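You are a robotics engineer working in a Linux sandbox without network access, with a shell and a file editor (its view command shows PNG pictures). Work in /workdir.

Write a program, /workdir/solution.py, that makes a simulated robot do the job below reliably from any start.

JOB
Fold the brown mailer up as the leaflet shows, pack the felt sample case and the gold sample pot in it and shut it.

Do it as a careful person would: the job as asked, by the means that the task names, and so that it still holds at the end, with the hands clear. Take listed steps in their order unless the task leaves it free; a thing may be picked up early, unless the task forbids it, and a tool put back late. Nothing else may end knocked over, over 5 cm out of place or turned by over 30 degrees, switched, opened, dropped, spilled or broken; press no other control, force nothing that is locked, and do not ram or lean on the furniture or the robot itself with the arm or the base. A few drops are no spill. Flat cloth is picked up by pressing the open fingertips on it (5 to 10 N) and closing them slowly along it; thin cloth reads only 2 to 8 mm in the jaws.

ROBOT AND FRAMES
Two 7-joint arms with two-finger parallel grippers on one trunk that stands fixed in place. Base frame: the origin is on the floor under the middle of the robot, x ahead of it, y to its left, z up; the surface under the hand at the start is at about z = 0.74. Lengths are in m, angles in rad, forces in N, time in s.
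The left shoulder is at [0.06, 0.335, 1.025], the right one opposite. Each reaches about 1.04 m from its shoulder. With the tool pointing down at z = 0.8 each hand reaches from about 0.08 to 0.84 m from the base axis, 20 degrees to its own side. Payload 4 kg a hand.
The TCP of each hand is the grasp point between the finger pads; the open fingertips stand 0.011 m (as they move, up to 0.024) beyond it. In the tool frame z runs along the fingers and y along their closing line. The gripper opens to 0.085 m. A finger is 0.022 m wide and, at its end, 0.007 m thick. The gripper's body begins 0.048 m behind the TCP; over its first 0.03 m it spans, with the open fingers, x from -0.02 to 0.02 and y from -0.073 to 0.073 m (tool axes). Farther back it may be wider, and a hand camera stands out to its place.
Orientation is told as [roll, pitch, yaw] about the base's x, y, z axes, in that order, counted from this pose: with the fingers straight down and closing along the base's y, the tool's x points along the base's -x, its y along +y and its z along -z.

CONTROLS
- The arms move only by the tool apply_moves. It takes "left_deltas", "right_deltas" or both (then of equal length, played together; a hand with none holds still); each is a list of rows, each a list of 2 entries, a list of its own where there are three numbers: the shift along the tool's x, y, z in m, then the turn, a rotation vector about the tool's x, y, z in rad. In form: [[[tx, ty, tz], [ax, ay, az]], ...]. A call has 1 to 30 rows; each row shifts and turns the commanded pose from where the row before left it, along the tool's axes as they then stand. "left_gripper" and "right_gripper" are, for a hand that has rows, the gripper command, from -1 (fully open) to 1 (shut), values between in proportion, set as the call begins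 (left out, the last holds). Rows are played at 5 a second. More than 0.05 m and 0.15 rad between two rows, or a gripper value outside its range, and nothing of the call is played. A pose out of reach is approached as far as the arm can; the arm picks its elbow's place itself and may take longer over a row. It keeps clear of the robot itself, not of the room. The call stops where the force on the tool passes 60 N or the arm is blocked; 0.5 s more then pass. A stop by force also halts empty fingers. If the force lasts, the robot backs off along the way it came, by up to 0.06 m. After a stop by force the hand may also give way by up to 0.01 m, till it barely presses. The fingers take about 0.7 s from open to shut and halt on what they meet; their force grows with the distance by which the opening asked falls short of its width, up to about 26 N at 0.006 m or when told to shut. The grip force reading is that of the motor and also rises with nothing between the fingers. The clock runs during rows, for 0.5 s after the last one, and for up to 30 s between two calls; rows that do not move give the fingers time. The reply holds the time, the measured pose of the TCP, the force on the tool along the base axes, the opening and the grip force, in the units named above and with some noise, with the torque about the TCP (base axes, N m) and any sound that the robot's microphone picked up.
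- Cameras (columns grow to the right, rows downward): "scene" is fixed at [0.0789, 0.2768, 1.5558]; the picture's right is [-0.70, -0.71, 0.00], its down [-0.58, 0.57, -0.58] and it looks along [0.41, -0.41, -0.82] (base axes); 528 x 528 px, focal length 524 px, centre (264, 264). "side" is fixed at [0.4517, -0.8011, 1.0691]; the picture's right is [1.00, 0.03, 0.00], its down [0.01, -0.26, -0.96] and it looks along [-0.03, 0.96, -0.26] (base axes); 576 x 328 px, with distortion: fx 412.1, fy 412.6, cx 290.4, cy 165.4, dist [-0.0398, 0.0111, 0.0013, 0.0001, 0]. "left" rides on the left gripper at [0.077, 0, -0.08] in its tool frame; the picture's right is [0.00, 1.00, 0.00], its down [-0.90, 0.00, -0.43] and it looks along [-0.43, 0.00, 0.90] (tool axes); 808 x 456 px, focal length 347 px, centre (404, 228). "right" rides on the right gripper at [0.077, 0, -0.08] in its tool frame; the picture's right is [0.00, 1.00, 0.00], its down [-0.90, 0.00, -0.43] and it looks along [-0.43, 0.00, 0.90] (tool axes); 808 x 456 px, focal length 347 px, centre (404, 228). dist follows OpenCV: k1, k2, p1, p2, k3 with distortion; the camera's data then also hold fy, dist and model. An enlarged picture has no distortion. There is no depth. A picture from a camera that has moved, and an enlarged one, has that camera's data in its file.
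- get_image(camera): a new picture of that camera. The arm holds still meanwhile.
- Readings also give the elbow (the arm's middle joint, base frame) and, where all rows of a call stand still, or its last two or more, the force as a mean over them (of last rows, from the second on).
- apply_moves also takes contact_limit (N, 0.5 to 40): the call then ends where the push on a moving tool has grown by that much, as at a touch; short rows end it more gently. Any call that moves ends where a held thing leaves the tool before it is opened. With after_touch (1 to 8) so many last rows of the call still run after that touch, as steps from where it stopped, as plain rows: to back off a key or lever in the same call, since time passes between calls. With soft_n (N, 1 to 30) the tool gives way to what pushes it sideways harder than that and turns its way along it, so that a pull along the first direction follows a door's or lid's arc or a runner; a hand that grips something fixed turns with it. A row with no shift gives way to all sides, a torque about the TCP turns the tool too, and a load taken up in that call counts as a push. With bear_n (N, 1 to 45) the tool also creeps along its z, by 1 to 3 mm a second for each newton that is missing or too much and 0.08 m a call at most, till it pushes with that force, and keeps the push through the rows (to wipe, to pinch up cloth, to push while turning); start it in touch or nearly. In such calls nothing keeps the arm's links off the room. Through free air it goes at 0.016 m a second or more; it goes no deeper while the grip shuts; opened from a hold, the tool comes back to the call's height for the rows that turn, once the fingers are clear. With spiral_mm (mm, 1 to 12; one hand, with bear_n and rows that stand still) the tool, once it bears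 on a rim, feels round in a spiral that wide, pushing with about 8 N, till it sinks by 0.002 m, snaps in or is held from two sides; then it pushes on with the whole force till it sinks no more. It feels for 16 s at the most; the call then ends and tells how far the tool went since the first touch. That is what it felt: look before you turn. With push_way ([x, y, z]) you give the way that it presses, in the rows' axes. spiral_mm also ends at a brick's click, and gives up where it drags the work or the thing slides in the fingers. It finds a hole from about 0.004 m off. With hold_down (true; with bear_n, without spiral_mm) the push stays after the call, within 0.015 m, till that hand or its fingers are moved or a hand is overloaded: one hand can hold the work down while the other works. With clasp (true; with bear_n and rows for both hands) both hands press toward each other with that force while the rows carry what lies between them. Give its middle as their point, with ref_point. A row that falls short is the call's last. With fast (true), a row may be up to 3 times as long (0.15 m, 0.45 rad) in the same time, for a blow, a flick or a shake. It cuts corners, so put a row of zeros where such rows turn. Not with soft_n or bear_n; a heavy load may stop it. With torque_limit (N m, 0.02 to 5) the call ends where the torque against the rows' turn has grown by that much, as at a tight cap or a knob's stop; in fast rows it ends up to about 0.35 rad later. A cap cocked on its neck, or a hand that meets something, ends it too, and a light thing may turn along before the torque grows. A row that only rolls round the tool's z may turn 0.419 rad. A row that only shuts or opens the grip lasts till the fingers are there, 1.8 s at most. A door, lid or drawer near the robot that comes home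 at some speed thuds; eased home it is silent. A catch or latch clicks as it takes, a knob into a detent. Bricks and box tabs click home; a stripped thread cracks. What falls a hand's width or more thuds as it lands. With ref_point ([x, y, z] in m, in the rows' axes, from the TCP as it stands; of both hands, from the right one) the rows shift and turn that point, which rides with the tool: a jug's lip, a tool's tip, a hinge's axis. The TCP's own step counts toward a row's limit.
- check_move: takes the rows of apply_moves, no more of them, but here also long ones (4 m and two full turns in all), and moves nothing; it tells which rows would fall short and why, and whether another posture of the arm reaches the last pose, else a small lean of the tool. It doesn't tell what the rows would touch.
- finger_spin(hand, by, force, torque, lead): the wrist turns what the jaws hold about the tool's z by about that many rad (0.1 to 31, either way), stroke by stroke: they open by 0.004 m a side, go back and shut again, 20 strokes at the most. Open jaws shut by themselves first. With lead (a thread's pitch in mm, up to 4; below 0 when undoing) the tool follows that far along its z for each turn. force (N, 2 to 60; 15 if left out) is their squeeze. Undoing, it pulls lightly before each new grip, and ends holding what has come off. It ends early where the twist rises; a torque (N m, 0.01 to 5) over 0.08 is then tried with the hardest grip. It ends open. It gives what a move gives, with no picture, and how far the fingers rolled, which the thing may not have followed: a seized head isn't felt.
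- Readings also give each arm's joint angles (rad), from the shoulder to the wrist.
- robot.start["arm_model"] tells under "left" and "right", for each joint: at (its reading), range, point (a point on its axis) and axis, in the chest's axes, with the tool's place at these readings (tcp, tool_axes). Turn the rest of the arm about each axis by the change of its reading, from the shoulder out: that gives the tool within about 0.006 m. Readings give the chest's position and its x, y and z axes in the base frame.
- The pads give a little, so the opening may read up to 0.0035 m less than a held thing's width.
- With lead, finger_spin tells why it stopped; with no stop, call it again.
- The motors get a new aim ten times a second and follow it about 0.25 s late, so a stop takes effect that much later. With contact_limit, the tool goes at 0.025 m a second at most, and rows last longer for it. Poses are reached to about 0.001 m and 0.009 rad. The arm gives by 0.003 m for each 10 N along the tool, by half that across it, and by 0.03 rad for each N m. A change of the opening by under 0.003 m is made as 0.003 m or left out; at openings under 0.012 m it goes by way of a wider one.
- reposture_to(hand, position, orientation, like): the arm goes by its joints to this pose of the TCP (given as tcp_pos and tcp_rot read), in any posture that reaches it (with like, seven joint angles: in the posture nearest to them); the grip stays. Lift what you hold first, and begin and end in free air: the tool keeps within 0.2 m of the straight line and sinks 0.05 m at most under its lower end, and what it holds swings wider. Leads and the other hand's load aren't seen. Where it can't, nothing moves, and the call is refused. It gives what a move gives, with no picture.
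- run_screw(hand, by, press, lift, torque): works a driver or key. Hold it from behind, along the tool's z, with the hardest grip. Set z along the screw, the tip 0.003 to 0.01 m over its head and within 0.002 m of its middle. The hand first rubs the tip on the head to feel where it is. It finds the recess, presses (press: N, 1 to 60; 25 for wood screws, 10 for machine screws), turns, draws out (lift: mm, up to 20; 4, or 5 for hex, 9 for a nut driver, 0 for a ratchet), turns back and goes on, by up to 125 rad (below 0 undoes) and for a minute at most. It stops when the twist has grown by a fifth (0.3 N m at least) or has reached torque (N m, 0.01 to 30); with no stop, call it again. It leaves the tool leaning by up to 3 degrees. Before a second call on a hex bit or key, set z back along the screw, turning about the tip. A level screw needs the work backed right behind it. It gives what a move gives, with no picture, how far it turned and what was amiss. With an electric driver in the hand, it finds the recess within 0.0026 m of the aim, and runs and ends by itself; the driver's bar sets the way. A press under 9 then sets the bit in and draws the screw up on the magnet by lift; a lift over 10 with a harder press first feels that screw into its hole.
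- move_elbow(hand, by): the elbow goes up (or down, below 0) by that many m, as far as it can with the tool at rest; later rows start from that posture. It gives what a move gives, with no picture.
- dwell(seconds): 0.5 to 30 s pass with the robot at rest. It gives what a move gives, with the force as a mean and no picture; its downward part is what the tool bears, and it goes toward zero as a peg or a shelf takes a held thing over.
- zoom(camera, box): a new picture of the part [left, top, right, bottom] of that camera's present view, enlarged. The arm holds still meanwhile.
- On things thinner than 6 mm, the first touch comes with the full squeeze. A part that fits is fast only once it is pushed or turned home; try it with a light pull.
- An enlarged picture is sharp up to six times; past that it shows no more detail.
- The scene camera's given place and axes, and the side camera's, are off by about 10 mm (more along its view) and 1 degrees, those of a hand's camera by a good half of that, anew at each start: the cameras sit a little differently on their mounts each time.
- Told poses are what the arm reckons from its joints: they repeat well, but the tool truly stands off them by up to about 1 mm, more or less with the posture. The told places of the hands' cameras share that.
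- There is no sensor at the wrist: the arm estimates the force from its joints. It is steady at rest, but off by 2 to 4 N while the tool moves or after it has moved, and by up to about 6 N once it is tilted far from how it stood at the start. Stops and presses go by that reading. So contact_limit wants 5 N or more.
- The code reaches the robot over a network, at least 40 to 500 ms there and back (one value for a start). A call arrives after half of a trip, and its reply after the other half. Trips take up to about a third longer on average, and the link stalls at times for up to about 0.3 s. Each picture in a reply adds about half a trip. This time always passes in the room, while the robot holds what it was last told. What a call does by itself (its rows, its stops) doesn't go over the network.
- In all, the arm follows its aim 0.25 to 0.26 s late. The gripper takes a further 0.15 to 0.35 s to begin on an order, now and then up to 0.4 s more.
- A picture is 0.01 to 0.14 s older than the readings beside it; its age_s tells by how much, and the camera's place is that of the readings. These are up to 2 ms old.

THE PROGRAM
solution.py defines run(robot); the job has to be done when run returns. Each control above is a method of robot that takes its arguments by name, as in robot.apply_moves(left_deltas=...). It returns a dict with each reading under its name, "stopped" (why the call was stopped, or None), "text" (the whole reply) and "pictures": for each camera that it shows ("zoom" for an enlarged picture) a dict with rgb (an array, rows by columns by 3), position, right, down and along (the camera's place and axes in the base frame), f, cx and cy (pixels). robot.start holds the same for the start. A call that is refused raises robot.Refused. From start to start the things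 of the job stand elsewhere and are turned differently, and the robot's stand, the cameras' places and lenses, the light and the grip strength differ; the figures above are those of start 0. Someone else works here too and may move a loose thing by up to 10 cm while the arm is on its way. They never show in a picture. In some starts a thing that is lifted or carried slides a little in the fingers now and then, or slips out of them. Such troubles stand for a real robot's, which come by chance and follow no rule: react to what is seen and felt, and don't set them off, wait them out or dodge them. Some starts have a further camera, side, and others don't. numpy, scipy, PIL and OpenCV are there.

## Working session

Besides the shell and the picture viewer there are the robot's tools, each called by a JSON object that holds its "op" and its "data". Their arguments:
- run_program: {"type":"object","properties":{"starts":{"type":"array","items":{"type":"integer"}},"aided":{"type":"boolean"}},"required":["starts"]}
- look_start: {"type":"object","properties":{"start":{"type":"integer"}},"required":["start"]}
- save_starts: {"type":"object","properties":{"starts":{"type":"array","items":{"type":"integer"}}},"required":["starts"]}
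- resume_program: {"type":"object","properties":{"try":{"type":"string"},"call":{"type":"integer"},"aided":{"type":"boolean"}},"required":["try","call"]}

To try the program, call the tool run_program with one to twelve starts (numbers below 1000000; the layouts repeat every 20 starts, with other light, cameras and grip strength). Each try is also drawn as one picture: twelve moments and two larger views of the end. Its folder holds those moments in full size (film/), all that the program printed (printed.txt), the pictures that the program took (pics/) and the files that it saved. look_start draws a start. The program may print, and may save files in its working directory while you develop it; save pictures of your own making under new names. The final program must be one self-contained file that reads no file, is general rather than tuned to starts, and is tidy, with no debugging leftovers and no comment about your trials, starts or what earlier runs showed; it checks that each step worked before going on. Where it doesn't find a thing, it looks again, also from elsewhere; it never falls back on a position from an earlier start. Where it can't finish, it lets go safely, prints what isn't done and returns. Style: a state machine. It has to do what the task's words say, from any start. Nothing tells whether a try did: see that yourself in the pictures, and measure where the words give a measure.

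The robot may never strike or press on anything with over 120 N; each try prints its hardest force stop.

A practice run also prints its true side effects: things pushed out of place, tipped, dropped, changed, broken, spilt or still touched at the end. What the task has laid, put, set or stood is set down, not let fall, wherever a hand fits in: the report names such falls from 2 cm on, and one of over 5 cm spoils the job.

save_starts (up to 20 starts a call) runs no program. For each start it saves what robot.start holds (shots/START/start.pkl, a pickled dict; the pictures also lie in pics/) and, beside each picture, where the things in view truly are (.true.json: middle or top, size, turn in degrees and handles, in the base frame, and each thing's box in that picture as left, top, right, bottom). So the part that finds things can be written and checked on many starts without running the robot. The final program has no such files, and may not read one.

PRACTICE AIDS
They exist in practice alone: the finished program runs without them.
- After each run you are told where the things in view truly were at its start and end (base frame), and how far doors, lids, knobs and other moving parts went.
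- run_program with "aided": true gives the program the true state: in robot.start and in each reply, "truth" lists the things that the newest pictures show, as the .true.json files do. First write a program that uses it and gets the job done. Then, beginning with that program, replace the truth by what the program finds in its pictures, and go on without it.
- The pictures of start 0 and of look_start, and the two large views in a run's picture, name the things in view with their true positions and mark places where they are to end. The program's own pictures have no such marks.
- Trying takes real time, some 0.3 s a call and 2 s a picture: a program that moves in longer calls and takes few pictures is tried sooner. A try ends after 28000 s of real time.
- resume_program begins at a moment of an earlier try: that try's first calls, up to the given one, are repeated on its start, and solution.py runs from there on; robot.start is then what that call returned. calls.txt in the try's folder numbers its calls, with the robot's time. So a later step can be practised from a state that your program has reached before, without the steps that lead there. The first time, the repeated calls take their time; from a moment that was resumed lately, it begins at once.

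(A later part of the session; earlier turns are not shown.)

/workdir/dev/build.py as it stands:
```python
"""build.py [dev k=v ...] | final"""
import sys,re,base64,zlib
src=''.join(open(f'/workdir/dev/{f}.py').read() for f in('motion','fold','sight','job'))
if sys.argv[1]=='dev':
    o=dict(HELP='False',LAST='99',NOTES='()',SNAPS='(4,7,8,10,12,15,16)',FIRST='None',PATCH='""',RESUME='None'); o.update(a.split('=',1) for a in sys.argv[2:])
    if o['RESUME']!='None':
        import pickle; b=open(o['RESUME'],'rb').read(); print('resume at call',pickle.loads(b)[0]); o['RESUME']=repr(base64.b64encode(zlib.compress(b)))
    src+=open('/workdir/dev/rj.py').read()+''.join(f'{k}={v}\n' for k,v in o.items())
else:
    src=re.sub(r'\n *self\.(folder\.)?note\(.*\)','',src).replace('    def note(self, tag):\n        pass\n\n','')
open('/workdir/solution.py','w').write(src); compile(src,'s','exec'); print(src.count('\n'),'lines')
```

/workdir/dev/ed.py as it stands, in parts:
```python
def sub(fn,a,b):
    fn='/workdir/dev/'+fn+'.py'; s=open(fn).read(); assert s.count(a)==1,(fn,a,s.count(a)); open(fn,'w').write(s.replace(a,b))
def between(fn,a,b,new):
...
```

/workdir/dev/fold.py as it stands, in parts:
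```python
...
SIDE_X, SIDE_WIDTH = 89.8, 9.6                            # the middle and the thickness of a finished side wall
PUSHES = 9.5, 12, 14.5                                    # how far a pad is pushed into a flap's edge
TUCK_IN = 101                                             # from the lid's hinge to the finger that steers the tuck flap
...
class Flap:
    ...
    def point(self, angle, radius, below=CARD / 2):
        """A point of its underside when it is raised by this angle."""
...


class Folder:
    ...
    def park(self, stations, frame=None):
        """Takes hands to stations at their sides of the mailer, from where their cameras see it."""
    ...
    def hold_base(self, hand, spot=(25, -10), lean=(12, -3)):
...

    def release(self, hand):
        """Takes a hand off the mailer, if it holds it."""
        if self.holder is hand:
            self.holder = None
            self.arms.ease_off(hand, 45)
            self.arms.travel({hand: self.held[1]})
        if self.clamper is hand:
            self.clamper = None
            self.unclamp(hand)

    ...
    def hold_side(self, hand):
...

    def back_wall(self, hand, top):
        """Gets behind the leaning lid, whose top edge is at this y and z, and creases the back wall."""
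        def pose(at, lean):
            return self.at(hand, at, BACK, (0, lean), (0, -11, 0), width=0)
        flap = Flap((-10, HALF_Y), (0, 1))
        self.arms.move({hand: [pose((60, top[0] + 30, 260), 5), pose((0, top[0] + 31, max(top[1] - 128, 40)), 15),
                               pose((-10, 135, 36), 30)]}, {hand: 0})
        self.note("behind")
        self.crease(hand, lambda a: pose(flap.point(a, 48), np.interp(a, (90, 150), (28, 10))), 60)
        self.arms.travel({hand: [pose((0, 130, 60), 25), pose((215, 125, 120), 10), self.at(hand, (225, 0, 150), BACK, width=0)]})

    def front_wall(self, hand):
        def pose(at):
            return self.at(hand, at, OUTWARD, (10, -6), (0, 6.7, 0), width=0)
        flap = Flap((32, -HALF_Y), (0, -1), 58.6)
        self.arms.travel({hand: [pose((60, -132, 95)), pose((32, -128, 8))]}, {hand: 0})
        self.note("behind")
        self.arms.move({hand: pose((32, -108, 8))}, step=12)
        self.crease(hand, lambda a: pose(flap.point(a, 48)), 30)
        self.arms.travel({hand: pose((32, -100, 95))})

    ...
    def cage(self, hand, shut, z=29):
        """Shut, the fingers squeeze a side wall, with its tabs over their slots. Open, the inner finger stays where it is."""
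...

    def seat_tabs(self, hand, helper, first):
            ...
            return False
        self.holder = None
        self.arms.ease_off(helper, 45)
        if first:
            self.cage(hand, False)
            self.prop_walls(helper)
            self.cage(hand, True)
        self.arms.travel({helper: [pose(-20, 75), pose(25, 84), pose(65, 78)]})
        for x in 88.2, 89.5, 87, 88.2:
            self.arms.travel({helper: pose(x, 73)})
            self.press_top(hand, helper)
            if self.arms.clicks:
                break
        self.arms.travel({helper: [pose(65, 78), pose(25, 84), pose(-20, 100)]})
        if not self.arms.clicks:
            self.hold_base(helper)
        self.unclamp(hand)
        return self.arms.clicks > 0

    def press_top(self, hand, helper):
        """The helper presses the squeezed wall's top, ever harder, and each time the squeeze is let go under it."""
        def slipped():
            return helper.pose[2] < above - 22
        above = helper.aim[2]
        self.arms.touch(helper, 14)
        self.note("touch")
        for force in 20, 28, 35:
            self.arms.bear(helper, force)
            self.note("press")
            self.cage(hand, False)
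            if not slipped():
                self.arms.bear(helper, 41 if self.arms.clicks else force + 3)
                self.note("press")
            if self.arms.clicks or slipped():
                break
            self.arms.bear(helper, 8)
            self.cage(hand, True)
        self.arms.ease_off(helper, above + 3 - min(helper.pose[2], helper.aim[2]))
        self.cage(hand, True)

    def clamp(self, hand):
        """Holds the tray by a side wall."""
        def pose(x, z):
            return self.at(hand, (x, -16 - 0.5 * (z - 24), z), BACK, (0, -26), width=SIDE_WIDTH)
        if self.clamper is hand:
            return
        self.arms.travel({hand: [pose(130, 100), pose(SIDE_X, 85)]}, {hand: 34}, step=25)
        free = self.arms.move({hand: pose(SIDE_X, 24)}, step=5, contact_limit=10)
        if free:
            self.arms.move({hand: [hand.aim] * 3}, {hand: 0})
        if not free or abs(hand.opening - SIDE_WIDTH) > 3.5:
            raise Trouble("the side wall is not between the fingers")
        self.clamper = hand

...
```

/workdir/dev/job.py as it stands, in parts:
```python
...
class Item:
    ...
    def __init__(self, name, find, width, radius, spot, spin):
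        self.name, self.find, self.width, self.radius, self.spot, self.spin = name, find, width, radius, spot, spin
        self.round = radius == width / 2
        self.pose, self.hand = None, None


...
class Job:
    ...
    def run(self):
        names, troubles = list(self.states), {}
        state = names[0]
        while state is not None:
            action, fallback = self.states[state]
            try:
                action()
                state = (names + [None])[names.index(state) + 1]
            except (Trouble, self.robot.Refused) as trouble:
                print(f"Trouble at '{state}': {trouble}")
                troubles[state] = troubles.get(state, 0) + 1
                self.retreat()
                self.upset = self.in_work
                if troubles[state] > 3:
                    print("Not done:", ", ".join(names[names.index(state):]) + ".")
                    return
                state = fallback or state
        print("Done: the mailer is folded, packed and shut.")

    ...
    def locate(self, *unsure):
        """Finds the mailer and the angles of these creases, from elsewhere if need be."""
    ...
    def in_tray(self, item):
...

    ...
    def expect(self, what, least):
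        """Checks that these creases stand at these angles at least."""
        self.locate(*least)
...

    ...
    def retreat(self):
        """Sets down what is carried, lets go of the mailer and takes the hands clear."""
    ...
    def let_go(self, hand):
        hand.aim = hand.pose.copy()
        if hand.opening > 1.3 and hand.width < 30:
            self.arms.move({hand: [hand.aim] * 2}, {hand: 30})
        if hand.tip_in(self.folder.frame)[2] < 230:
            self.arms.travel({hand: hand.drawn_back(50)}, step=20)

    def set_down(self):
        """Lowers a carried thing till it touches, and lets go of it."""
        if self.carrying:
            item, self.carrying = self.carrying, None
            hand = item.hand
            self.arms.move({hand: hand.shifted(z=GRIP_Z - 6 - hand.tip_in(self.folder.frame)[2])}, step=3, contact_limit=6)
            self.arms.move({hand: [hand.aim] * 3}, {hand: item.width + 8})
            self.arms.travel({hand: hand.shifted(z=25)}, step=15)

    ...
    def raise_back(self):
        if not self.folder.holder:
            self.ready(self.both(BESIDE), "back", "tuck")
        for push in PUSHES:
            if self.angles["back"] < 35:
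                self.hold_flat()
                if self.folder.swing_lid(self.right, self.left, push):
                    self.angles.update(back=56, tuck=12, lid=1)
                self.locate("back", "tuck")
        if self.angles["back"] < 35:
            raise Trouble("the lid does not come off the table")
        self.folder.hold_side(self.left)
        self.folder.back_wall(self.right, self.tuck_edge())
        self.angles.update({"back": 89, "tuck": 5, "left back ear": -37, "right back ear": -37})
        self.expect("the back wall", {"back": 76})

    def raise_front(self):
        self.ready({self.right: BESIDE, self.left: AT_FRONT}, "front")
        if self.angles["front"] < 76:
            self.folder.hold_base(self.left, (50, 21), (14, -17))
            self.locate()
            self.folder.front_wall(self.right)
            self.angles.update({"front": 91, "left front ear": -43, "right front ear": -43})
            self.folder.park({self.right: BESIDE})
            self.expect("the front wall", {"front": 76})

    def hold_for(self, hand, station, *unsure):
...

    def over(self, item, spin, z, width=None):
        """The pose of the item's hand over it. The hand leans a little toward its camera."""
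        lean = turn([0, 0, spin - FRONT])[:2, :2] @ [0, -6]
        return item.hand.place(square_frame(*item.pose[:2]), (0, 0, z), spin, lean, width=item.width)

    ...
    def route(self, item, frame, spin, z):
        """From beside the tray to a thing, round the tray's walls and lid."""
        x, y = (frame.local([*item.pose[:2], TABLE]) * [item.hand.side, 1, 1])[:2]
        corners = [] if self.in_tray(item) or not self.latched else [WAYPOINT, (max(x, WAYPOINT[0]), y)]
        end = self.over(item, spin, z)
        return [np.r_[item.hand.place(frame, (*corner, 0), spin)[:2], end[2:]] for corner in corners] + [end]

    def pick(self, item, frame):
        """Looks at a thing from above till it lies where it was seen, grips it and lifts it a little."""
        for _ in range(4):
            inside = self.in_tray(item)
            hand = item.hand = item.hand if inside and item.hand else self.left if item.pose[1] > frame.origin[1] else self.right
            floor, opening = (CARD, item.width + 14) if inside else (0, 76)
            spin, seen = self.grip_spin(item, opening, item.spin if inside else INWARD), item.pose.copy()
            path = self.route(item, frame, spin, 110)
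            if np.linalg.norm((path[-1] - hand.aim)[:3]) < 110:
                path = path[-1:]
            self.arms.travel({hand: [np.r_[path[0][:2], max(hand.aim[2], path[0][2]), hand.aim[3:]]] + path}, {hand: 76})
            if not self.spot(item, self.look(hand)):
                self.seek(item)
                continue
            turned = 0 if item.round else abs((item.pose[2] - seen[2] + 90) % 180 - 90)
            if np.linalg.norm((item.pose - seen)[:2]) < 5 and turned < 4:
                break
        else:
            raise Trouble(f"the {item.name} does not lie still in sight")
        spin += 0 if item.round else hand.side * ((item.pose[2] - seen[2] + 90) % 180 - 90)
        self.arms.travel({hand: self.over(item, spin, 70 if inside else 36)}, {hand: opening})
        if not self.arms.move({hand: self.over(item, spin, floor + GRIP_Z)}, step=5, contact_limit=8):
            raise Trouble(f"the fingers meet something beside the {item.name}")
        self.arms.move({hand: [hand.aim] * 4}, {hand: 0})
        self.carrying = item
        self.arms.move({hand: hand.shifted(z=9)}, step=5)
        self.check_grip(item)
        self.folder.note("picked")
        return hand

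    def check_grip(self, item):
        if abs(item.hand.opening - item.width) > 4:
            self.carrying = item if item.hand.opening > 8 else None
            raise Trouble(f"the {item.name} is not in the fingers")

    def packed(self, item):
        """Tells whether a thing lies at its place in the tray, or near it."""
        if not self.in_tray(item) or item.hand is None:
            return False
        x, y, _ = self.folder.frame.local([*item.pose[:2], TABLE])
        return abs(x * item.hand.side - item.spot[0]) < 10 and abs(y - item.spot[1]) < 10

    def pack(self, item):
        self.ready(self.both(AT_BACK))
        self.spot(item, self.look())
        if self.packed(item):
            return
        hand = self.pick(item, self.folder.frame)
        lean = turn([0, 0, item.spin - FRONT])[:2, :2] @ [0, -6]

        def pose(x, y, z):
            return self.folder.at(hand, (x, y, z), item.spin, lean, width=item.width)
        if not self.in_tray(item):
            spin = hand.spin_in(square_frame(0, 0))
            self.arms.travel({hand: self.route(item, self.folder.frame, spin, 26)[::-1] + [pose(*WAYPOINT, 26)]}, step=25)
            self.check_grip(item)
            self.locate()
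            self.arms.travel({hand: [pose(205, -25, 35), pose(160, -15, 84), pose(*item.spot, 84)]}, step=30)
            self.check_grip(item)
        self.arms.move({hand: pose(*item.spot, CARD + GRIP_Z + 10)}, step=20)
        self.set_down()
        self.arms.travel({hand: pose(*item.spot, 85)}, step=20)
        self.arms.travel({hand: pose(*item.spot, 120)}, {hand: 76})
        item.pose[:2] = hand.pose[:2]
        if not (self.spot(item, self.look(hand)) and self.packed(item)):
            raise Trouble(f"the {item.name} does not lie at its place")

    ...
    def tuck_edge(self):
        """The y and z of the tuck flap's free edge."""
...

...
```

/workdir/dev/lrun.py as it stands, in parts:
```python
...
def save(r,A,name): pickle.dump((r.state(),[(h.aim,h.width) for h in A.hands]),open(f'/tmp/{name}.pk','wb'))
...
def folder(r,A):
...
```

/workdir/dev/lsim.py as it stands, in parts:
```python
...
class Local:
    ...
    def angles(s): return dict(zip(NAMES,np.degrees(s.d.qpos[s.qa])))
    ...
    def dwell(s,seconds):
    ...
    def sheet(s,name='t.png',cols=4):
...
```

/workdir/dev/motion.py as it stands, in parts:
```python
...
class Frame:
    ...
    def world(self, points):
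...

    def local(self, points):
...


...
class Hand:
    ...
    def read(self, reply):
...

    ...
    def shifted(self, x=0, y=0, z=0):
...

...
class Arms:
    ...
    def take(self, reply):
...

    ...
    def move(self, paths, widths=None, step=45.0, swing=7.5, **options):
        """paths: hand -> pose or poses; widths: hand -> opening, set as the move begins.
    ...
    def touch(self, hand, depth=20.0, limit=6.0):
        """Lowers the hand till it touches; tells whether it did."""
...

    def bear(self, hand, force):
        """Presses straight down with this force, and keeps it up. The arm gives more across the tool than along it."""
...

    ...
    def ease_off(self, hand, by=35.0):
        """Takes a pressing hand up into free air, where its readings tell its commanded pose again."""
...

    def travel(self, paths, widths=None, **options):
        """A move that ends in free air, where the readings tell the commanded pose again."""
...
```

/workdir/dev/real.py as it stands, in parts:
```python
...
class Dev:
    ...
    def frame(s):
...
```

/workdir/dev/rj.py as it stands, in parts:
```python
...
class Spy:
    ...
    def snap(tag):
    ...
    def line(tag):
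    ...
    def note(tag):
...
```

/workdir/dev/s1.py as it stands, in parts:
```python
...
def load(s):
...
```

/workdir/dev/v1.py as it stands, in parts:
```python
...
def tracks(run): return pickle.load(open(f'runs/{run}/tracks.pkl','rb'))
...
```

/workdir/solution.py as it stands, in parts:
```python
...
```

```bash
cd /workdir; sed -n '/^7 /,/^8 /p' runs/051_start409/log.txt | grep -E "lifted|pinched|raised|eased|stopped|trouble|regrip|see" | sed -E 's/ [lr](fe|be)[0-9-]+//g; s/ (back|front)[0-9]+//g' | cut -c1-150; grep -h -E "pinched|raised" runs/051_start4{00,02,07,14,16}/log.txt | grep -E "rin|lin" | sed -E 's/ [lr](fe|be)[0-9-]+//g; s/ (back|front)[0-9]+//g; s/ E[0-9]+ q6.*//' | cut -c1-120 | head -12; sed -n '/^8 /,/^9 /p' runs/051_start414/log.txt | head -8 | bash /tmp/lg;  sed -n '/^0 /,/^2 /p' runs/051_start407/log.txt | bash /tmp/lg
```

```text
    see #173 True 1 [ 1.3  0.9 -0.3] n242 e1.0 b0.000 d0.1 1.2s
  # 176 stopped in row 8 (left hand): the force on the tool passed its limit at 60 N (the readings are from after the stop); the commanded pose is now
TROUBLE stopped in row 8 (left hand): the force on the tool passed its limit at 60 N (the readings are from after the stop); the commanded pose is now
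trouble    #177 t323 [448 -51] -91.0 0 L[-2,0,2]w0 R[-1,-2,0]w85 E243 q6 [0.5 0.4]
    see #187 True 1 [ 1.3  0.6 -0.3] n354 e0.9 b0.000 d0.1 1.0s
    see #189 True 1 [ 1.3  0.6 -0.3] n354 e0.9 b0.000 d0.1 0.9s
    see #194 True 1 [ 1.5  0.7 -0.4] n230 e1.1 b0.001 d0.2 0.7s rbe(57,69)
    see #203 True 1 [ 1.6  0.6 -0.3] n236 e1.2 b0.001 d0.1 1.0s rfe(88,74)
    see #205 True 1 [ 1.7  0.6 -0.3] n236 e1.2 b0.001 d0.1 1.1s
  # 208 stopped in row 8 (left hand): the force on the tool passed its limit at 60 N (the readings are from after the stop); the commanded pose is now
TROUBLE stopped in row 8 (left hand): the force on the tool passed its limit at 60 N (the readings are from after the stop); the commanded pose is now
trouble    #209 t385 [450 -48] -92.0 0 L[-4,1,3]w0 R[0,0,0]w85 E252 q6 [0.5 0.4]
    see #219 True 1 [ 0.9 -0.3 -0.2] n364 e1.0 b0.000 d0.1 1.4s
    see #221 True 1 [ 0.9 -0.3 -0.1] n360 e1.0 b0.000 d0.1 1.0s
    see #226 True 1 [ 1.6 -0.6 -0.4] n236 e1.1 b0.001 d0.2 1.0s
    see #235 True 1 [ 1.6  0.5 -0.2] n237 e1.1 b0.000 d0.1 1.0s
    see #237 True 1 [ 1.7  0.5 -0.2] n235 e1.1 b0.000 d0.1 1.0s
  lifted   #240 t449 [451 -46] -92.0 0 rtop13 rin55 L[-6,4,34]w0 R[-1,-3,0]w85 E262 q6 [0.5 0.4]
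  pinched  #244 t456 [452 -47] -92.0 0 rout8 rtop13 rin68 L[-5,3,33]w0 R[0,1,0]w3 E262 q6 [0.5 0.4]
  raised   #246 t461 [452 -48] -92.0 1 rout88 rtop-3 rin-13 L[-5,2,33]w0 R[2,-2,-13]w3 E262 q6 [0.5 0.3]
  eased    #247 t462 [452 -48] -92.0 0 rout89 rtop-3 rin-13 L[-5,2,32]w0 R[1,-2,-3]w3 E262 q6 [0.5 0.3]
  regrip   #250 t469 [452 -48] -92.0 0 rout90 rin-3 L[-4,2,32]w0 R[0,-1,3]w3 E262 q6 [0.5 0.3]
  pinched  #221 t352 [457 -51] -89.0 0 rout8 rtop13 rin69 L[-2,2,33]w0 R[0,6,2]w3
  raised   #223 t356 [457 -53] -89.0 1 rout89 rtop-3 rin-13 L[0,1,32]w0 R[2,1,-10]w3
  pinched  #331 t536 [458 -56] -88.0 0 rout90 rtop91 rin88 lout9 ltop14 lin66 L[0,-3,0]w3 R[0,-1,32]w0
  raised   #334 t541 [459 -55] -89.0 1 rout89 rtop87 rin92 lout88 ltop-4 lin-12 L[2,1,-7]w3 R[1,7,32]w0
  pinched  #192 t308 [446 -54] -90.0 0 rout5 rtop12 rin72 L[-4,4,33]w0 R[-1,3,2]w3
  raised   #194 t313 [445 -54] -90.0 0 rout88 rtop-4 rin-13 L[-4,4,33]w0 R[0,-2,2]w3
  pinched  #300 t493 [446 -57] -89.0 0 rout90 rtop84 rin95 lout9 ltop12 lin68 L[-1,-3,0]w3 R[-2,-2,34]w0
  raised   #303 t497 [446 -56] -89.0 0 rout90 rtop83 rin96 lout88 ltop-4 lin-12 L[4,2,-9]w3 R[-2,0,32]w0
  pinched  #206 t300 [455 -55] -90.0 0 rout9 rtop13 rin68 L[-3,5,33]w0 R[1,-1,-1]w3
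  raised   #208 t304 [455 -56] -90.0 1 rout87 rtop-3 rin-11 L[-2,2,33]w0 R[0,-2,-14]w4
  pinched  #316 t490 [455 -56] -89.0 0 rout90 rtop79 rin100 lout6 ltop13 lin71 L[2,-1,-2]w3 R[-3,-1,32]w0
  raised   #319 t495 [455 -56] -89.0 0 rout90 rtop79 rin100 lout89 ltop-4 lin-13 L[1,2,-4]w3 R[-3,-1,32]w0
8 ight wall in #237 t371 [452 -54] -90.0 0 tuck4 lbe-34 L[0,-2,2]w0 R[-1,1,0]w30 E327 q6 [ 0.2 -0.4]
TROUBLE it found no way there; nothing moved
trouble    #239 t374 [452 -54] -90.0 0 tuck4 lbe-34 L[0,-1,2]w0 R[-1,1,0]w30 E222 q6 [ 0.3 -0.3]
    q [ 0.5  0.6 -0.2  1.9 -0.1  0.3  2.6] [-1.1  0.2 -1.3  2.4 -2.7 -0.3  2.6]
  # 245 repost r E 280 [-1.1  0.2 -1.3  2.4  0.3  0.3 -0.4]
  # 250 repost l E 291 [ 0.7  0.2  0.2  2.3 -0.3  0.3 -0.2]
0 d the things #25 t33 [355 -41] -76.0 0  L[-1,-1,-1]w85 R[-1,-1,-2]w85 E346 q6 [0.9 0.9]
    plan [355. -41. -76.] [329.5 -55.  -90. ] [460. -55. -90.] [array([-3.4, -2.9,  0.2, -0.4,  0.1,  0.1]), array([ 0.3, -4.3, -7.2, -0.3, -0.1, -0.2])]
    spot  pot True [ 644. -226.    0.] [ 643. -227.  748.] -121.0 0
  picked   #31 t53 [355 -41] -76.0 0  L[0,1,-2]w85 R[-2,-1,-3]w44 E346 q6 [0.9 1.1]
    spot  pot True [ 641.  -298.9    0. ] [ 640. -300.  748.] -121.0 0
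1 make room #41 t66 [355 -41] -76.0 0  L[1,0,0]w85 R[1,1,-3]w76 E346 q6 [0.9 1.1]
  # 43 right hand out of reach, row 12 (row 12: joint 4 at its end ; short by 0.008 m and 0.052 rad)
TROUBLE the right hand does not reach
trouble    #45 t71 [355 -41] -76.0 0  L[1,-1,0]w85 R[-2,0,0]w76 E329 q6 [1.1 0.5]
    q [ 0.6  0.  -0.   2.   0.   1.1 -0.6] [-0.6 -0.1 -0.8  2.5 -0.6  0.5  0.3]
    spot case True [426.6 255.6   9.8] [427. 255. 748.] 10.0 0
    spot  pot False [ 640. -300.  748.] -121.0 0
2 re the blank #72 t100 [337 -57] -88.0 0  L[0,-2,-1]w85 R[0,-2,-1]w85 E332 q6 [0.3 0.2]
```

```bash
cd /workdir; python - <<'P'
import pickle,glob
for r in sorted(glob.glob('runs/044_*')+glob.glob('runs/051_*')):
    T=pickle.load(open(f'{r}/tracks.pkl','rb')); o=[]
    for a,b in zip(T,T[1:]):
        for k in('back','front'):
            if a['unsure']==(k,) and a['before'][1][k]>80 and k in a['true'][1]: o.append(f"{k} {b['before'][1][k]:.0f}/{a['true'][1][k]:.0f}")
    print(r[5:],*o[:3],sep='  ')
P
```

```text
044_start309  back 90/90  front 92/90  front 84/83
044_start310  back 93/93  front 94/93
044_start311  back 91/91  front 92/92  front 83/83
044_start312  back 89/90  front 93/91  front 85/83
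044_start313  back 90/89  front 92/91  front 84/83
044_start314  back 89/89  front 92/90  front 83/82
044_start318  back 91/91  front 93/92
044_start319  back 89/88  front 93/90
051_start400  back 90/89  front 93/92
051_start402  back 91/91  front 90/89
051_start403  back 87/87  front 84/82
051_start407  back 89/89  front 87/85
051_start409  back 94/95  front 88/88  front 81/82
051_start413  back 81/81  front 88/88  front 82/81
051_start414  back 91/91  front 87/86
051_start416  back 89/88  front 83/82
```

```bash
cd /workdir; for r in runs/044_start* runs/051_start*; do echo ${r:5} $(grep -E "creased" $r/log.txt | sed -n 2p | sed -E 's/ [lr](fe|be)[0-9-]+//g; s/creased//; s/ t[0-9]+//' | cut -c1-110) '->' $(grep -E "^6 " $r/log.txt | head -1 | grep -o "front[0-9]* back[0-9]*"); done
```

```text
044_start309 #171 [449 -57] -89.0 0 front162 back85 L[-3,6,31]w0 R[-9,-1,32]w0 E165 q6 [0. 0.1] -> front90 back85
044_start310 #177 [431 -57] -89.0 0 front161 back85 L[-2,4,32]w0 R[-2,-2,24]w0 E148 q6 [-0. 0.] -> front93 back85
044_start311 #155 [452 -59] -88.0 0 front161 back88 L[-5,6,30]w0 R[1,4,20]w0 E166 q6 [0. 0.1] -> front92 back88
044_start312 #186 [460 -56] -89.0 0 front161 back84 L[-4,6,32]w0 R[2,-1,24]w0 E172 q6 [0. 0.1] -> front91 back84
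044_start313 #167 [449 -57] -89.0 0 front161 back84 L[-5,3,32]w0 R[4,4,26]w0 E162 q6 [0. 0.1] -> front91 back84
044_start314 #148 [453 -57] -90.0 0 front160 back86 L[-4,6,32]w0 R[3,3,21]w0 E170 q6 [0. 0.1] -> front90 back86
044_start318 #165 [459 -47] -89.0 0 front161 back85 L[-5,4,31]w0 R[5,3,22]w0 E174 q6 [0. 0.1] -> front92 back85
044_start319 #170 [452 -34] -89.0 0 front161 back84 L[-4,7,31]w0 R[-5,-4,28]w0 E170 q6 [-0. 0.1] -> front90 back84
051_start400 #185 [459 -54] -89.0 0 front162 back84 L[4,2,32]w0 R[-16,-2,34]w0 E158 q6 [-0. 0.1] -> front92 back84
051_start402 #160 [448 -56] -90.0 0 front162 back85 L[-1,2,33]w0 R[-14,-5,31]w0 E156 q6 [-0. 0.1] -> front89 back85
051_start403 #155 [451 -56] -90.0 0 front161 back83 L[1,1,32]w0 R[-10,-3,22]w0 E159 q6 [-0. 0.1] -> front82 back83
051_start407 #174 [457 -56] -90.0 0 front161 back82 L[2,2,32]w0 R[-16,-3,23]w0 E168 q6 [0. 0.1] -> front85 back82
051_start409 #148 [450 -56] -91.0 0 front162 back90 L[-2,3,33]w0 R[-16,-2,25]w0 E165 q6 [-0. 0.1] -> front88 back90
051_start413 #145 [447 -56] -90.0 0 front162 back76 L[2,0,32]w0 R[-12,-5,27]w0 E155 q6 [-0. 0.1] -> front88 back76
051_start414 #147 [452 -56] -90.0 0 front161 back87 L[1,2,32]w0 R[-12,0,24]w0 E164 q6 [-0. 0.1] -> front86 back87
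051_start416 #147 [447 -56] -90.0 0 front161 back83 L[-2,2,34]w0 R[-12,-4,22]w0 E156 q6 [-0. 0.1] -> front82 back83
```

```bash
cd /workdir; cat dev/ed.py; python - <<'P'
import sys
sys.path.insert(0,'dev'); from ed import *
# creases: a second, higher pass where the wall stays leaning
sub('fold',"    def back_wall(self, hand, top):","    def back_wall(self, hand, top, radius):")
sub('fold',"pose(flap.point(a, 48), np.interp(a, (90, 150), (28, 10))), 60)","pose(flap.point(a, radius), np.interp(a, (90, 150), (28, 10))), 60)")
sub('fold',"    def front_wall(self, hand):","    def front_wall(self, hand, radius):")
sub('fold',"pose(flap.point(a, 48)), 30)","pose(flap.point(a, radius)), 30)")
sub('fold',"PUSHES = 9.5, 12, 14.5 ","CREASE_AT = 48, 52, 50                                    # how far from its crease a wall is pushed over\nPUSHES = 9.5, 12, 14.5 ")
sub('job','''        self.folder.hold_side(self.left)
        self.folder.back_wall(self.right, self.tuck_edge())
        self.angles.update({"back": 89, "tuck": 5, "left back ear": -37, "right back ear": -37})
        self.expect("the back wall", {"back": 76})
''','''        for radius in CREASE_AT:
            self.folder.hold_side(self.left)
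            self.folder.back_wall(self.right, self.tuck_edge(), radius)
            self.angles.update({"back": 89, "tuck": 5, "left back ear": -37, "right back ear": -37})
            self.expect("the back wall", {"back": 70})
            if self.angles["back"] > 86:
                return
''')
sub('job','''        if self.angles["front"] < 76:
            self.folder.hold_base(self.left, (50, 21), (14, -17))
            self.locate()
            self.folder.front_wall(self.right)
            self.angles.update({"front": 91, "left front ear": -43, "right front ear": -43})
            self.folder.park({self.right: BESIDE})
            self.expect("the front wall", {"front": 76})
''','''        for radius in CREASE_AT:
            if self.angles["front"] > 84 or self.angles["right front ear"] > 0:
                return
            self.folder.hold_base(self.left, (50, 24), (14, -17))
            self.locate()
            self.folder.front_wall(self.right, radius)
            self.angles.update({"front": 91, "left front ear": -43, "right front ear": -43})
            self.folder.park({self.right: BESIDE})
            self.expect("the front wall", {"front": 70})
''')
# seating: follow the tray's shift, and search by what the press felt
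sub('fold','''        self.holder = None
        self.arms.ease_off(helper, 45)
        if first:''','''        self.holder, strained = None, hand.pose
        self.arms.ease_off(helper, 45)
        x = 88.8 + 1.4 * hand.side * self.frame.axes[:, 0] @ (hand.pose - strained)[:3]      # the tray follows the squeezing hand
        if first:''')
sub('fold','''        for x in 88.2, 89.5, 87, 88.2:
            self.arms.travel({helper: pose(x, 73)})
            self.press_top(hand, helper)
            if self.arms.clicks:
                break
''','''        for _ in range(6):
            self.arms.travel({helper: pose(x, 73)})
            x += -2 if self.press_top(hand, helper) else 3.5
            if self.arms.clicks:
                break
''')
between('fold','    def press_top(self, hand, helper):','    def clamp(self, hand):','''    def press_top(self, hand, helper):
        """The helper presses the squeezed wall's top, ever harder, and each time the squeeze is let go under it.
        Tells whether the helper stayed on the top; if not, it was too far inward."""
        def on_top():
            return helper.pose[2] > above - 22
        above = helper.aim[2]
        stayed = self.arms.touch(helper, 19)
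        self.note("touch")
        for force in (20, 28, 35) if stayed else ():
            self.arms.bear(helper, force)
            self.note("press")
            self.cage(hand, False)
            if on_top():
                self.arms.bear(helper, 41 if self.arms.clicks else force + 3)
                self.note("press")
            stayed = on_top()
            if self.arms.clicks or not stayed:
                break
            self.arms.bear(helper, 8)
            self.cage(hand, True)
        self.arms.ease_off(helper, above + 3 - min(helper.pose[2], helper.aim[2]))
        self.cage(hand, True)
        return stayed

''')
# things near a wall
sub('job',"self.pose, self.hand = None, None","self.pose, self.hand, self.laid = None, None, False")
sub('job',"def over(self, item, spin, z, width=None):","def over(self, item, spin, z):")
sub('job',"        for _ in range(4):\n            inside = self.in_tray(item)","        item.laid = False\n        for _ in range(6):\n            inside = self.in_tray(item)")
sub('job','''            if np.linalg.norm((item.pose - seen)[:2]) < 5 and turned < 4:
                break
''','''            if np.linalg.norm((item.pose - seen)[:2]) < 5 and turned < 4 and not self.draw_clear(item, spin):
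                break
''')
sub('job','''    def check_grip(self, item):''','''    def draw_clear(self, item, spin):
        """A thing that lies too near a wall for the fingers is drawn away by a fingertip on its top. Tells whether it was."""
        hand, other, inside, place = item.hand, self.arms.other(item.hand), self.in_tray(item), self.place_of(item)
        if not self.latched or (self.near_spot(item, 13) if inside else (abs(place) > (HALF_X + 75, HALF_Y + 60)).any()):
            return False
        x, y = item.spot if inside else (HALF_X + 105, min(place[1], -10))
        way = self.folder.frame.world((hand.side * x, y, 0))[:2] - item.pose[:2]
        if inside:
            self.folder.clamp(other)
        self.arms.move({}, {hand: 0})
        self.arms.travel({hand: self.over(item, spin, 36) + np.r_[7 * way / np.linalg.norm(way), 0, 0, 0, 0]})
        if self.arms.touch(hand, 24):
            self.arms.move({hand: [hand.shifted(z=-2), hand.shifted(*way, -2)]}, step=7)
            item.pose[:2] += way
        self.folder.note("drawn")
        self.arms.travel({hand: hand.shifted(z=95)}, step=25)
        self.folder.release(other)
        return True

    def place_of(self, item):
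        """Where a thing lies in the mailer's frame, with x toward its hand's side."""
        return self.folder.frame.local([*item.pose[:2], TABLE])[:2] * [item.hand.side, 1]

    def near_spot(self, item, within):
        return abs(self.place_of(item) - item.spot).max() < within

    def check_grip(self, item):''')
between('job','    def packed(self, item):','    def pack(self, item):','')
sub('job','''        if self.packed(item):
            return
''','''        if item.laid and self.near_spot(item, 10):
            return
''')
sub('job','''step=20)
        self.set_down()
        self.arms.travel({hand: pose(*item.spot, 85)}''','''step=20)
        self.check_grip(item)
        self.set_down()
        item.laid = True
        self.arms.travel({hand: pose(*item.spot, 85)}''')
sub('job',"and self.packed(item)):","and self.near_spot(item, 10)):")
sub('job',"        x, y = (frame.local([*item.pose[:2], TABLE]) * [item.hand.side, 1, 1])[:2]\n","        x, y = frame.local([*item.pose[:2], TABLE])[:2] * [item.hand.side, 1]\n")
sub('job',"{hand: item.width + 8})","{hand: min(max(item.width, hand.opening) + 8, OPEN)})")
sub('job','''        if hand.opening > 1.3 and hand.width < 30:
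            self.arms.move({hand: [hand.aim] * 2}, {hand: 30})''','''        if hand.opening > 1.3 and hand.width < max(30, hand.opening - 2):
            self.arms.move({hand: [hand.aim] * 2}, {hand: np.clip(hand.opening + 8, 30, OPEN)})''')
sub('job',"if troubles[state] > 3:","if troubles[state] > 4:")
P
grep -n "packed" dev/job.py; grep -n "def find_case" -A32 dev/sight.py | head -80
```

```text
def sub(fn,a,b):
    fn='/workdir/dev/'+fn+'.py'; s=open(fn).read(); assert s.count(a)==1,(fn,a,s.count(a)); open(fn,'w').write(s.replace(a,b))
def between(fn,a,b,new):
    fn='/workdir/dev/'+fn+'.py'; s=open(fn).read(); assert s.count(a)==1,(fn,a); i=s.index(a); j=s.index(b,i); open(fn,'w').write(s[:i]+new+s[j:])
74:        print("Done: the mailer is folded, packed and shut.")
266:def find_case(view, floor=0.0):
267-    """The case by the yellow field on its white lid: x, y and the heading of its long side."""
268-    red, yellow = np.moveaxis(view.tint - view.camera.card, 2, 0)
269-    for outline in patches(view, (yellow > 0.17) & (red < 0.2) & (red > -0.15), floor + 17):
270-        middle, sides, angle = cv2.minAreaRect(outline)
271-        if abs(max(sides) - FIELD[0]) < 6 and abs(min(sides) - FIELD[1]) < 5:
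272-            field = Frame(*middle, TABLE + floor + 17, angle + 90 * (sides[1] > sides[0]))
273-            strip = np.array([(x, y, 0) for x in range(-24, 25, 3) for y in range(19, 28, 2)])
274-            shades = [sample(view.card, view.project(field.world(strip * (1, k, 1)))[None], 0).mean() for k in (1, -1)]
275-            return np.array([*field.world((0, np.sign(shades[1] - shades[0]) * FIELD[2], 0))[:2], field.yaw])
276-
277-
278-def bare_table(view):
279-    """The large smooth regions of the table's colour."""
280-    colours = cv2.GaussianBlur(np.dstack([0.5 * view.light, view.tint]), (0, 0), 1.3)
281-    slope = np.sqrt((cv2.Sobel(colours, -1, 1, 0) ** 2 + cv2.Sobel(colours, -1, 0, 1) ** 2).sum(2)) / 8
282-    smooth = cv2.morphologyEx(np.uint8(slope < max(0.012, 2 * np.percentile(slope, 35))), cv2.MORPH_OPEN, np.ones((5, 5)))
283-    _, labels, stats, _ = cv2.connectedComponentsWithStats(smooth & view.lit)
284-    return np.isin(labels, [k for k in np.flatnonzero(stats[:, 4] > 3000) if k and -0.14 < np.median(view.card[labels == k]) < 0.27])
285-
286-
287-class Chart:
288-    """The table from above: how far each spot is from the table's edges and from what must stay put."""
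289-    STEP, CORNER, SIZE = 5.0, np.array([100.0, -650.0]), (160, 270)
290-
291-    def __init__(self, views, mailer, things):
292-        self.cells = np.stack(np.indices(self.SIZE), -1) * self.STEP + self.CORNER
293-        points = np.dstack([self.cells, np.full(self.SIZE, TABLE)])
294-        free = sum(sample(np.float32(bare_table(view)), view.project(points), 0) for view in views) > 0.5
295-        free |= self.distance([corners[:, :2] for corners in solids_at(mailer, {})]) < 14
296-        for thing in things:
297-            free |= np.linalg.norm(self.cells - thing[:2], axis=2) < 60
298-        labels = cv2.connectedComponents(cv2.medianBlur(np.uint8(free), 5))[1]
```

```bash
cd /workdir; python - <<'P'
import sys
sys.path.insert(0,'dev'); from ed import *
sub('job','''if self.angles["front"] > 84 or self.angles["right front ear"] > 0:''','''if self.angles["front"] > (76 if self.angles["right front ear"] > 0 else 84):''')
P
cat > /tmp/patch.py <<'P'
A.take(S.dwell(seconds=0.5))
for h in A.hands: h.aim=h.pose.copy(); h.width=0
J.case.hand=J.left; J.retreat()
def both(J=J,F=F,snap=snap,line=line):
    J.pack(J.case); snap('packed'); line('packed')
    J.case.spot=(66,14); J.draw_clear(J.case,J.case.spin); J.case.spot=(27,0); snap('moved')
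    J.pack(J.case); snap('packed'); J.pack(J.pot)
    J.pot.spot=(64,-30); J.draw_clear(J.pot,J.pot.spin); J.pot.spot=(37,0); snap('moved')
J.states['pack the felt sample case']=(both,None)
P
python dev/build.py dev 'SNAPS=(12,)' 'NOTES=("drawn",)' RESUME=runs/051_start402/state11.pkl FIRST=11 LAST=12 "PATCH=$(python -c "print(repr(open('/tmp/patch.py').read()))")"; sed -n '368,372p' runs/051_start402/calls.txt
```

```text
resume at call 344
1771 lines
368 598.5 s get_image
369 601.2 s apply_moves
370 602.9 s apply_moves
371 603.0 s zoom
372 604.6 s apply_moves
```

{"op": "resume_program", "data": {"try": "051_start402", "call": 370, "aided": true}}

```text
start 402: the program ran to its end; ended at 888 s after 192 calls; force stops 0; side effects: none; picture: runs/056_start402/film.png
truly, at the start (base frame, m): brown mailer middle [0.383, 0.05, 0.741], turned -116.0 degrees; felt sample case middle [0.542, 0.289, 0.748], turned 125.0 degrees; brown mailer inside top [0.387, 0.049, 0.743], turned -116.0 degrees; gold sample pot middle [0.633, -0.181, 0.748], turned 118.0 degrees; brown mailer right lid wing middle [0.493, -0.117, 0.741], turned to 0.0 degrees (shut 90.0, open 0.0); brown mailer right back ear middle [0.41, -0.09, 0.741], turned to 0.0 degrees (shut 90.0, open 0.0); brown mailer left inner wall middle [0.465, 0.22, 0.741], turned to 0.0 degrees (shut 90.0, open 0.0); brown mailer tuck flap middle [0.61, -0.058, 0.741], turned to -0.0 degrees (shut 90.0, open 0.0); brown mailer left wall top middle [0.451, 0.191, 0.741], turned to 0.0 degrees (shut 90.0, open 0.0); brown mailer lid middle [0.537, -0.023, 0.741], turned to -0.0 degrees (shut 90.0, open 0.0); brown mailer left outer wall middle [0.436, 0.161, 0.741], turned to -0.0 degrees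 (shut 90.0, open 0.0); brown mailer right inner wall middle [0.302, -0.119, 0.741], turned to 0.0 degrees (shut 90.0, open 0.0); brown mailer back wall middle [0.461, 0.013, 0.741], turned to -0.0 degrees (shut 90.0, open 0.0); brown mailer left front ear middle [0.356, 0.19, 0.741], turned to -0.0 degrees (shut 90.0, open 0.0); brown mailer right wall top middle [0.316, -0.09, 0.741], turned to 0.0 degrees (shut 90.0, open 0.0); brown mailer right outer wall middle [0.33, -0.061, 0.741], turned to -0.0 degrees (shut 90.0, open 0.0)
truly, at the end (base frame, m): brown mailer middle [0.447, -0.056, 0.741], turned -90.0 degrees; felt sample case middle [0.448, -0.02, 0.751], turned 15.0 degrees; brown mailer inside top [0.451, -0.056, 0.743], turned -90.0 degrees; gold sample pot middle [0.414, -0.339, 0.748], turned 118.0 degrees; brown mailer left lid wing middle [0.506, 0.047, 0.856], turned to -0.8 degrees (shut 90.0, open 0.0); brown mailer tuck flap middle [0.51, -0.056, 0.936], turned to -0.4 degrees (shut 90.0, open 0.0); brown mailer right lid wing middle [0.506, -0.16, 0.856], turned to 1.0 degrees (shut 90.0, open 0.0); brown mailer left wall top middle [0.447, 0.034, 0.801], turned to 88.4 degrees (shut 90.0, open 0.0); brown mailer lid middle [0.506, -0.056, 0.855], turned to -1.5 degrees (shut 90.0, open 0.0); brown mailer right wall top middle [0.447, -0.147, 0.801], turned to 80.1 degrees (shut 90.0, open 0.0); brown mailer left front ear middle [0.415, 0.034, 0.77], turned to 89.5 degrees (shut 90.0, open 0.0); brown mailer left outer wall middle [0.447, 0.037, 0.771], turned to 89.5 degrees (shut 90.0, open 0.0); brown mailer left inner wall middle [0.447, 0.03, 0.772], turned to 90.9 degrees (shut 90.0, open 0.0); brown mailer left back ear middle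 [0.479, 0.034, 0.77], turned to 89.5 degrees (shut 90.0, open 0.0); brown mailer right front ear middle [0.415, -0.147, 0.77], turned to 89.5 degrees (shut 90.0, open 0.0); brown mailer right outer wall middle [0.447, -0.15, 0.771], turned to 89.6 degrees (shut 90.0, open 0.0)
truly, parts that move: brown mailer right lid wing turns from 90 (shut) to 0 (open) degrees: 0 at the start, 0 to 1.4 on the way, 1 at the end; brown mailer right back ear turns from 90 (shut) to 0 (open) degrees: 0 at the start, -75.1 to 129.8 on the way, 89.5 at the end; brown mailer left inner wall turns from 90 (shut) to 0 (open) degrees: 0 at the start, -12.5 to 108.8 on the way, 90.9 at the end; brown mailer tuck flap turns from 90 (shut) to 0 (open) degrees: -0 at the start, -28.1 to 77.2 on the way, -0.4 at the end; brown mailer left wall top turns from 90 (shut) to 0 (open) degrees: 0 at the start, -3.5 to 98 on the way, 88.4 at the end; brown mailer lid turns from 90 (shut) to 0 (open) degrees: -0 at the start, -2.9 to 8 on the way, -1.5 at the end; brown mailer left outer wall turns from 90 (shut) to 0 (open) degrees: -0 at the start, -0.1 to 90.5 on the way, 89.5 at the end; brown mailer right inner wall turns from 90 (shut) to 0 (open) degrees: 0 at the start, -13.3 to 114.2 on the way, 99.1 at the end
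Trouble at 'pack the felt sample case': the fingers meet something beside the felt sample case
Trouble at 'pack the felt sample case': the fingers meet something beside the felt sample case
Trouble at 'pack the felt sample case': the fingers meet something beside the felt sample case
Trouble at 'pack the felt sample case': the fingers meet something beside the felt sample case
Trouble at 'pack the felt sample case': the fingers meet something beside the felt sample case
Not done: pack the felt sample case, pack the gold sample pot, stand the lid up, fold the wings in, bend the tuck flap, shut the lid.
```

```bash
cd /workdir; head -32 runs/056_start402/log.txt | bash /tmp/lg | cut -c1-150; python - <<'P'
from PIL import Image
im=Image.open('runs/056_start402/sheet.jpg'); im.crop((0,0,2000,640)).save('/tmp/a.jpg')
P
```

```text
  # 354 repost l E 290 [ 0.8  0.1  0.3  2.3 -0.3  0.3 -0.2]
    spot case True [433.8  71.3  20.9] [432.  71. 748.] 21.0 0
    spot case True [433.3  71.1  20.9] [432.  71. 748.] 21.0 0
  drawn    #371 t641 [447 -55] -89.0 0 rtop83 rin96 L[0,-2,6]w0 R[-2,1,1]w0 E311 q6 [0.3 0.4]
    spot case True [433.  141.1  20.9] [432. 141. 748.] 20.0 0
  picked   #378 t652 [447 -55] -89.0 0 rtop83 rin96 L[0,-1,0]w42 R[-1,1,1]w0 E300 q6 [0.4 0.4]
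    spot case True [448.3 -28.9  20.9] [447. -29. 751.] 21.0 0
packed     #391 t666 [447 -55] -89.0 0 tuck4 rtop83 L[2,1,0]w77 R[-2,0,1]w0 E267 q6 [0.4 0.4]
  drawn    #399 t682 [447 -56] -89.0 0 rtop83 rin98 L[0,-3,4]w0 R[-1,4,2]w10 E194 q6 [ 0.7 -0.2] missl[0,-2,2,0,0,0]
  # 407 repost l E 291 [ 0.7  0.2  0.2  2.3 -0.3  0.3 -0.2]
    spot case True [457.5  -2.4  18.5] [457.  -1. 751.] 18.0 0
    spot case True [469.2  -9.3  14. ] [468.  -9. 751.] 14.0 0
    spot case True [468.8  -9.5  14.1] [468.  -9. 751.] 14.0 0
  drawn    #427 t726 [446 -58] -89.0 0 rtop82 rin99 L[2,1,4]w0 R[-2,0,0]w10 E291 q6 [ 0.3 -0.2]
    spot case True [447.8 -22.1  15.7] [446. -22. 751.] 15.0 0
    spot case True [447.7 -21.8  15.6] [446. -22. 751.] 15.0 0
TROUBLE the fingers meet something beside the felt sample case
trouble    #437 t739 [446 -58] -89.0 0 rtop80 rin99 L[1,0,2]w56 R[-1,1,-1]w30 E202 q6 [ 0.8 -0.2]
    q [ 0.6  0.8 -0.4  1.6  0.6  0.8  1.6] [ 0.7  0.2  0.4  2.3 -0.3  0.4  0. ]
  # 447 repost l E 290 [ 0.7  0.2  0.2  2.3 -0.3  0.3 -0.3]
    spot case True [447.1 -22.4  15.3] [447. -21. 751.] 15.0 0
    spot case True [447.6 -21.7  15.3] [447. -21. 751.] 15.0 0
TROUBLE the fingers meet something beside the felt sample case
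trouble    #460 t773 [446 -57] -89.0 0 rtop80 rin99 L[0,0,1]w56 R[-2,2,0]w30 E313 q6 [0.3 0.4]
    q [ 0.6  0.8 -0.4  1.6  0.5  0.7  1.7] [ 0.5  0.1  0.5  2.4 -0.7  0.4  0.6]
  # 470 repost l E 288 [ 0.8  0.2  0.3  2.3 -0.3  0.3 -0.2]
    spot case True [447.2 -22.2  14.8] [447. -21. 751.] 15.0 0
```

View /tmp/a.jpg

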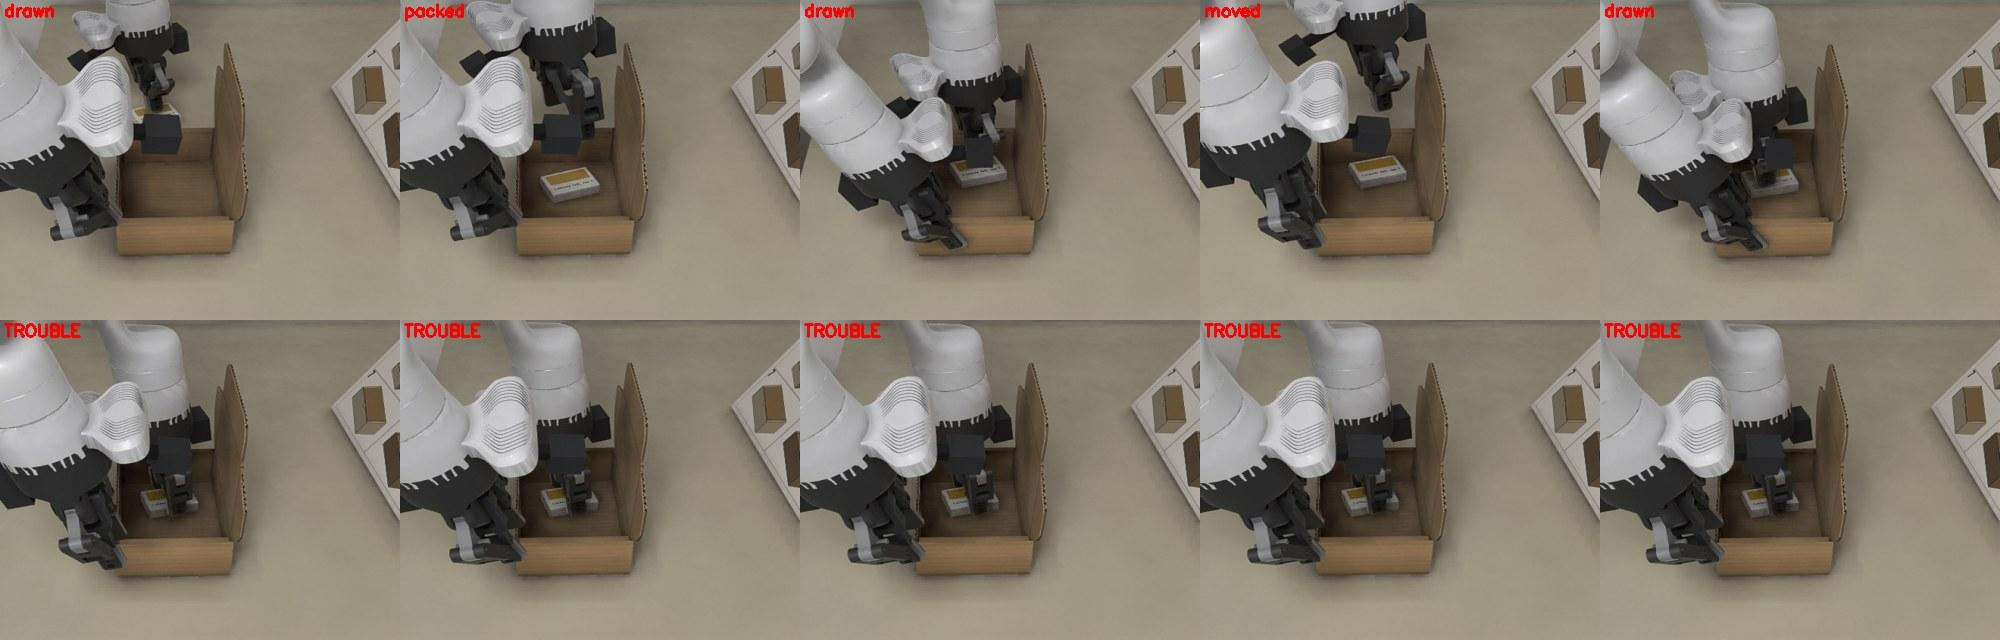

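```bash
cd /workdir; python - <<'P'
import sys
sys.path.insert(0,'dev'); from ed import *
sub('job',"        item.laid = False\n        for _ in range(6):","        for _ in range(6):")
sub('job',"(CARD, item.width + 14) if inside","(CARD, item.width + 11) if inside")
sub('job',"        self.arms.travel({hand: self.over(item, spin, 70 if inside else 36)}, {hand: opening})\n","        item.laid = inside\n        self.arms.travel({hand: self.over(item, spin, 70 if inside else 36)}, {hand: opening})\n")
sub('job',"self.near_spot(item, 13) if inside","self.near_spot(item, 9) if inside")
sub('job',"        x, y = item.spot if inside else (HALF_X + 105, min(place[1], -10))","        x, y = item.spot + 5 * np.tanh((item.spot - place) / 8) if inside else (HALF_X + 105, min(place[1], -10))")
sub('job',"        self.folder.release(other)\n        return True","        if inside:\n            self.folder.release(other)\n            self.locate()\n        return True")
sub('job',"        if item.laid and self.near_spot(item, 10):","        if item.laid and self.near_spot(item, 11):")
sub('job',"and self.near_spot(item, 10)):","and self.near_spot(item, 11)):")
P
python dev/build.py dev 'SNAPS=(12,)' RESUME=runs/051_start402/state11.pkl FIRST=11 LAST=12 "PATCH=$(python -c "print(repr(open('/tmp/patch.py').read()))")"
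```

```text
resume at call 344
1773 lines
```

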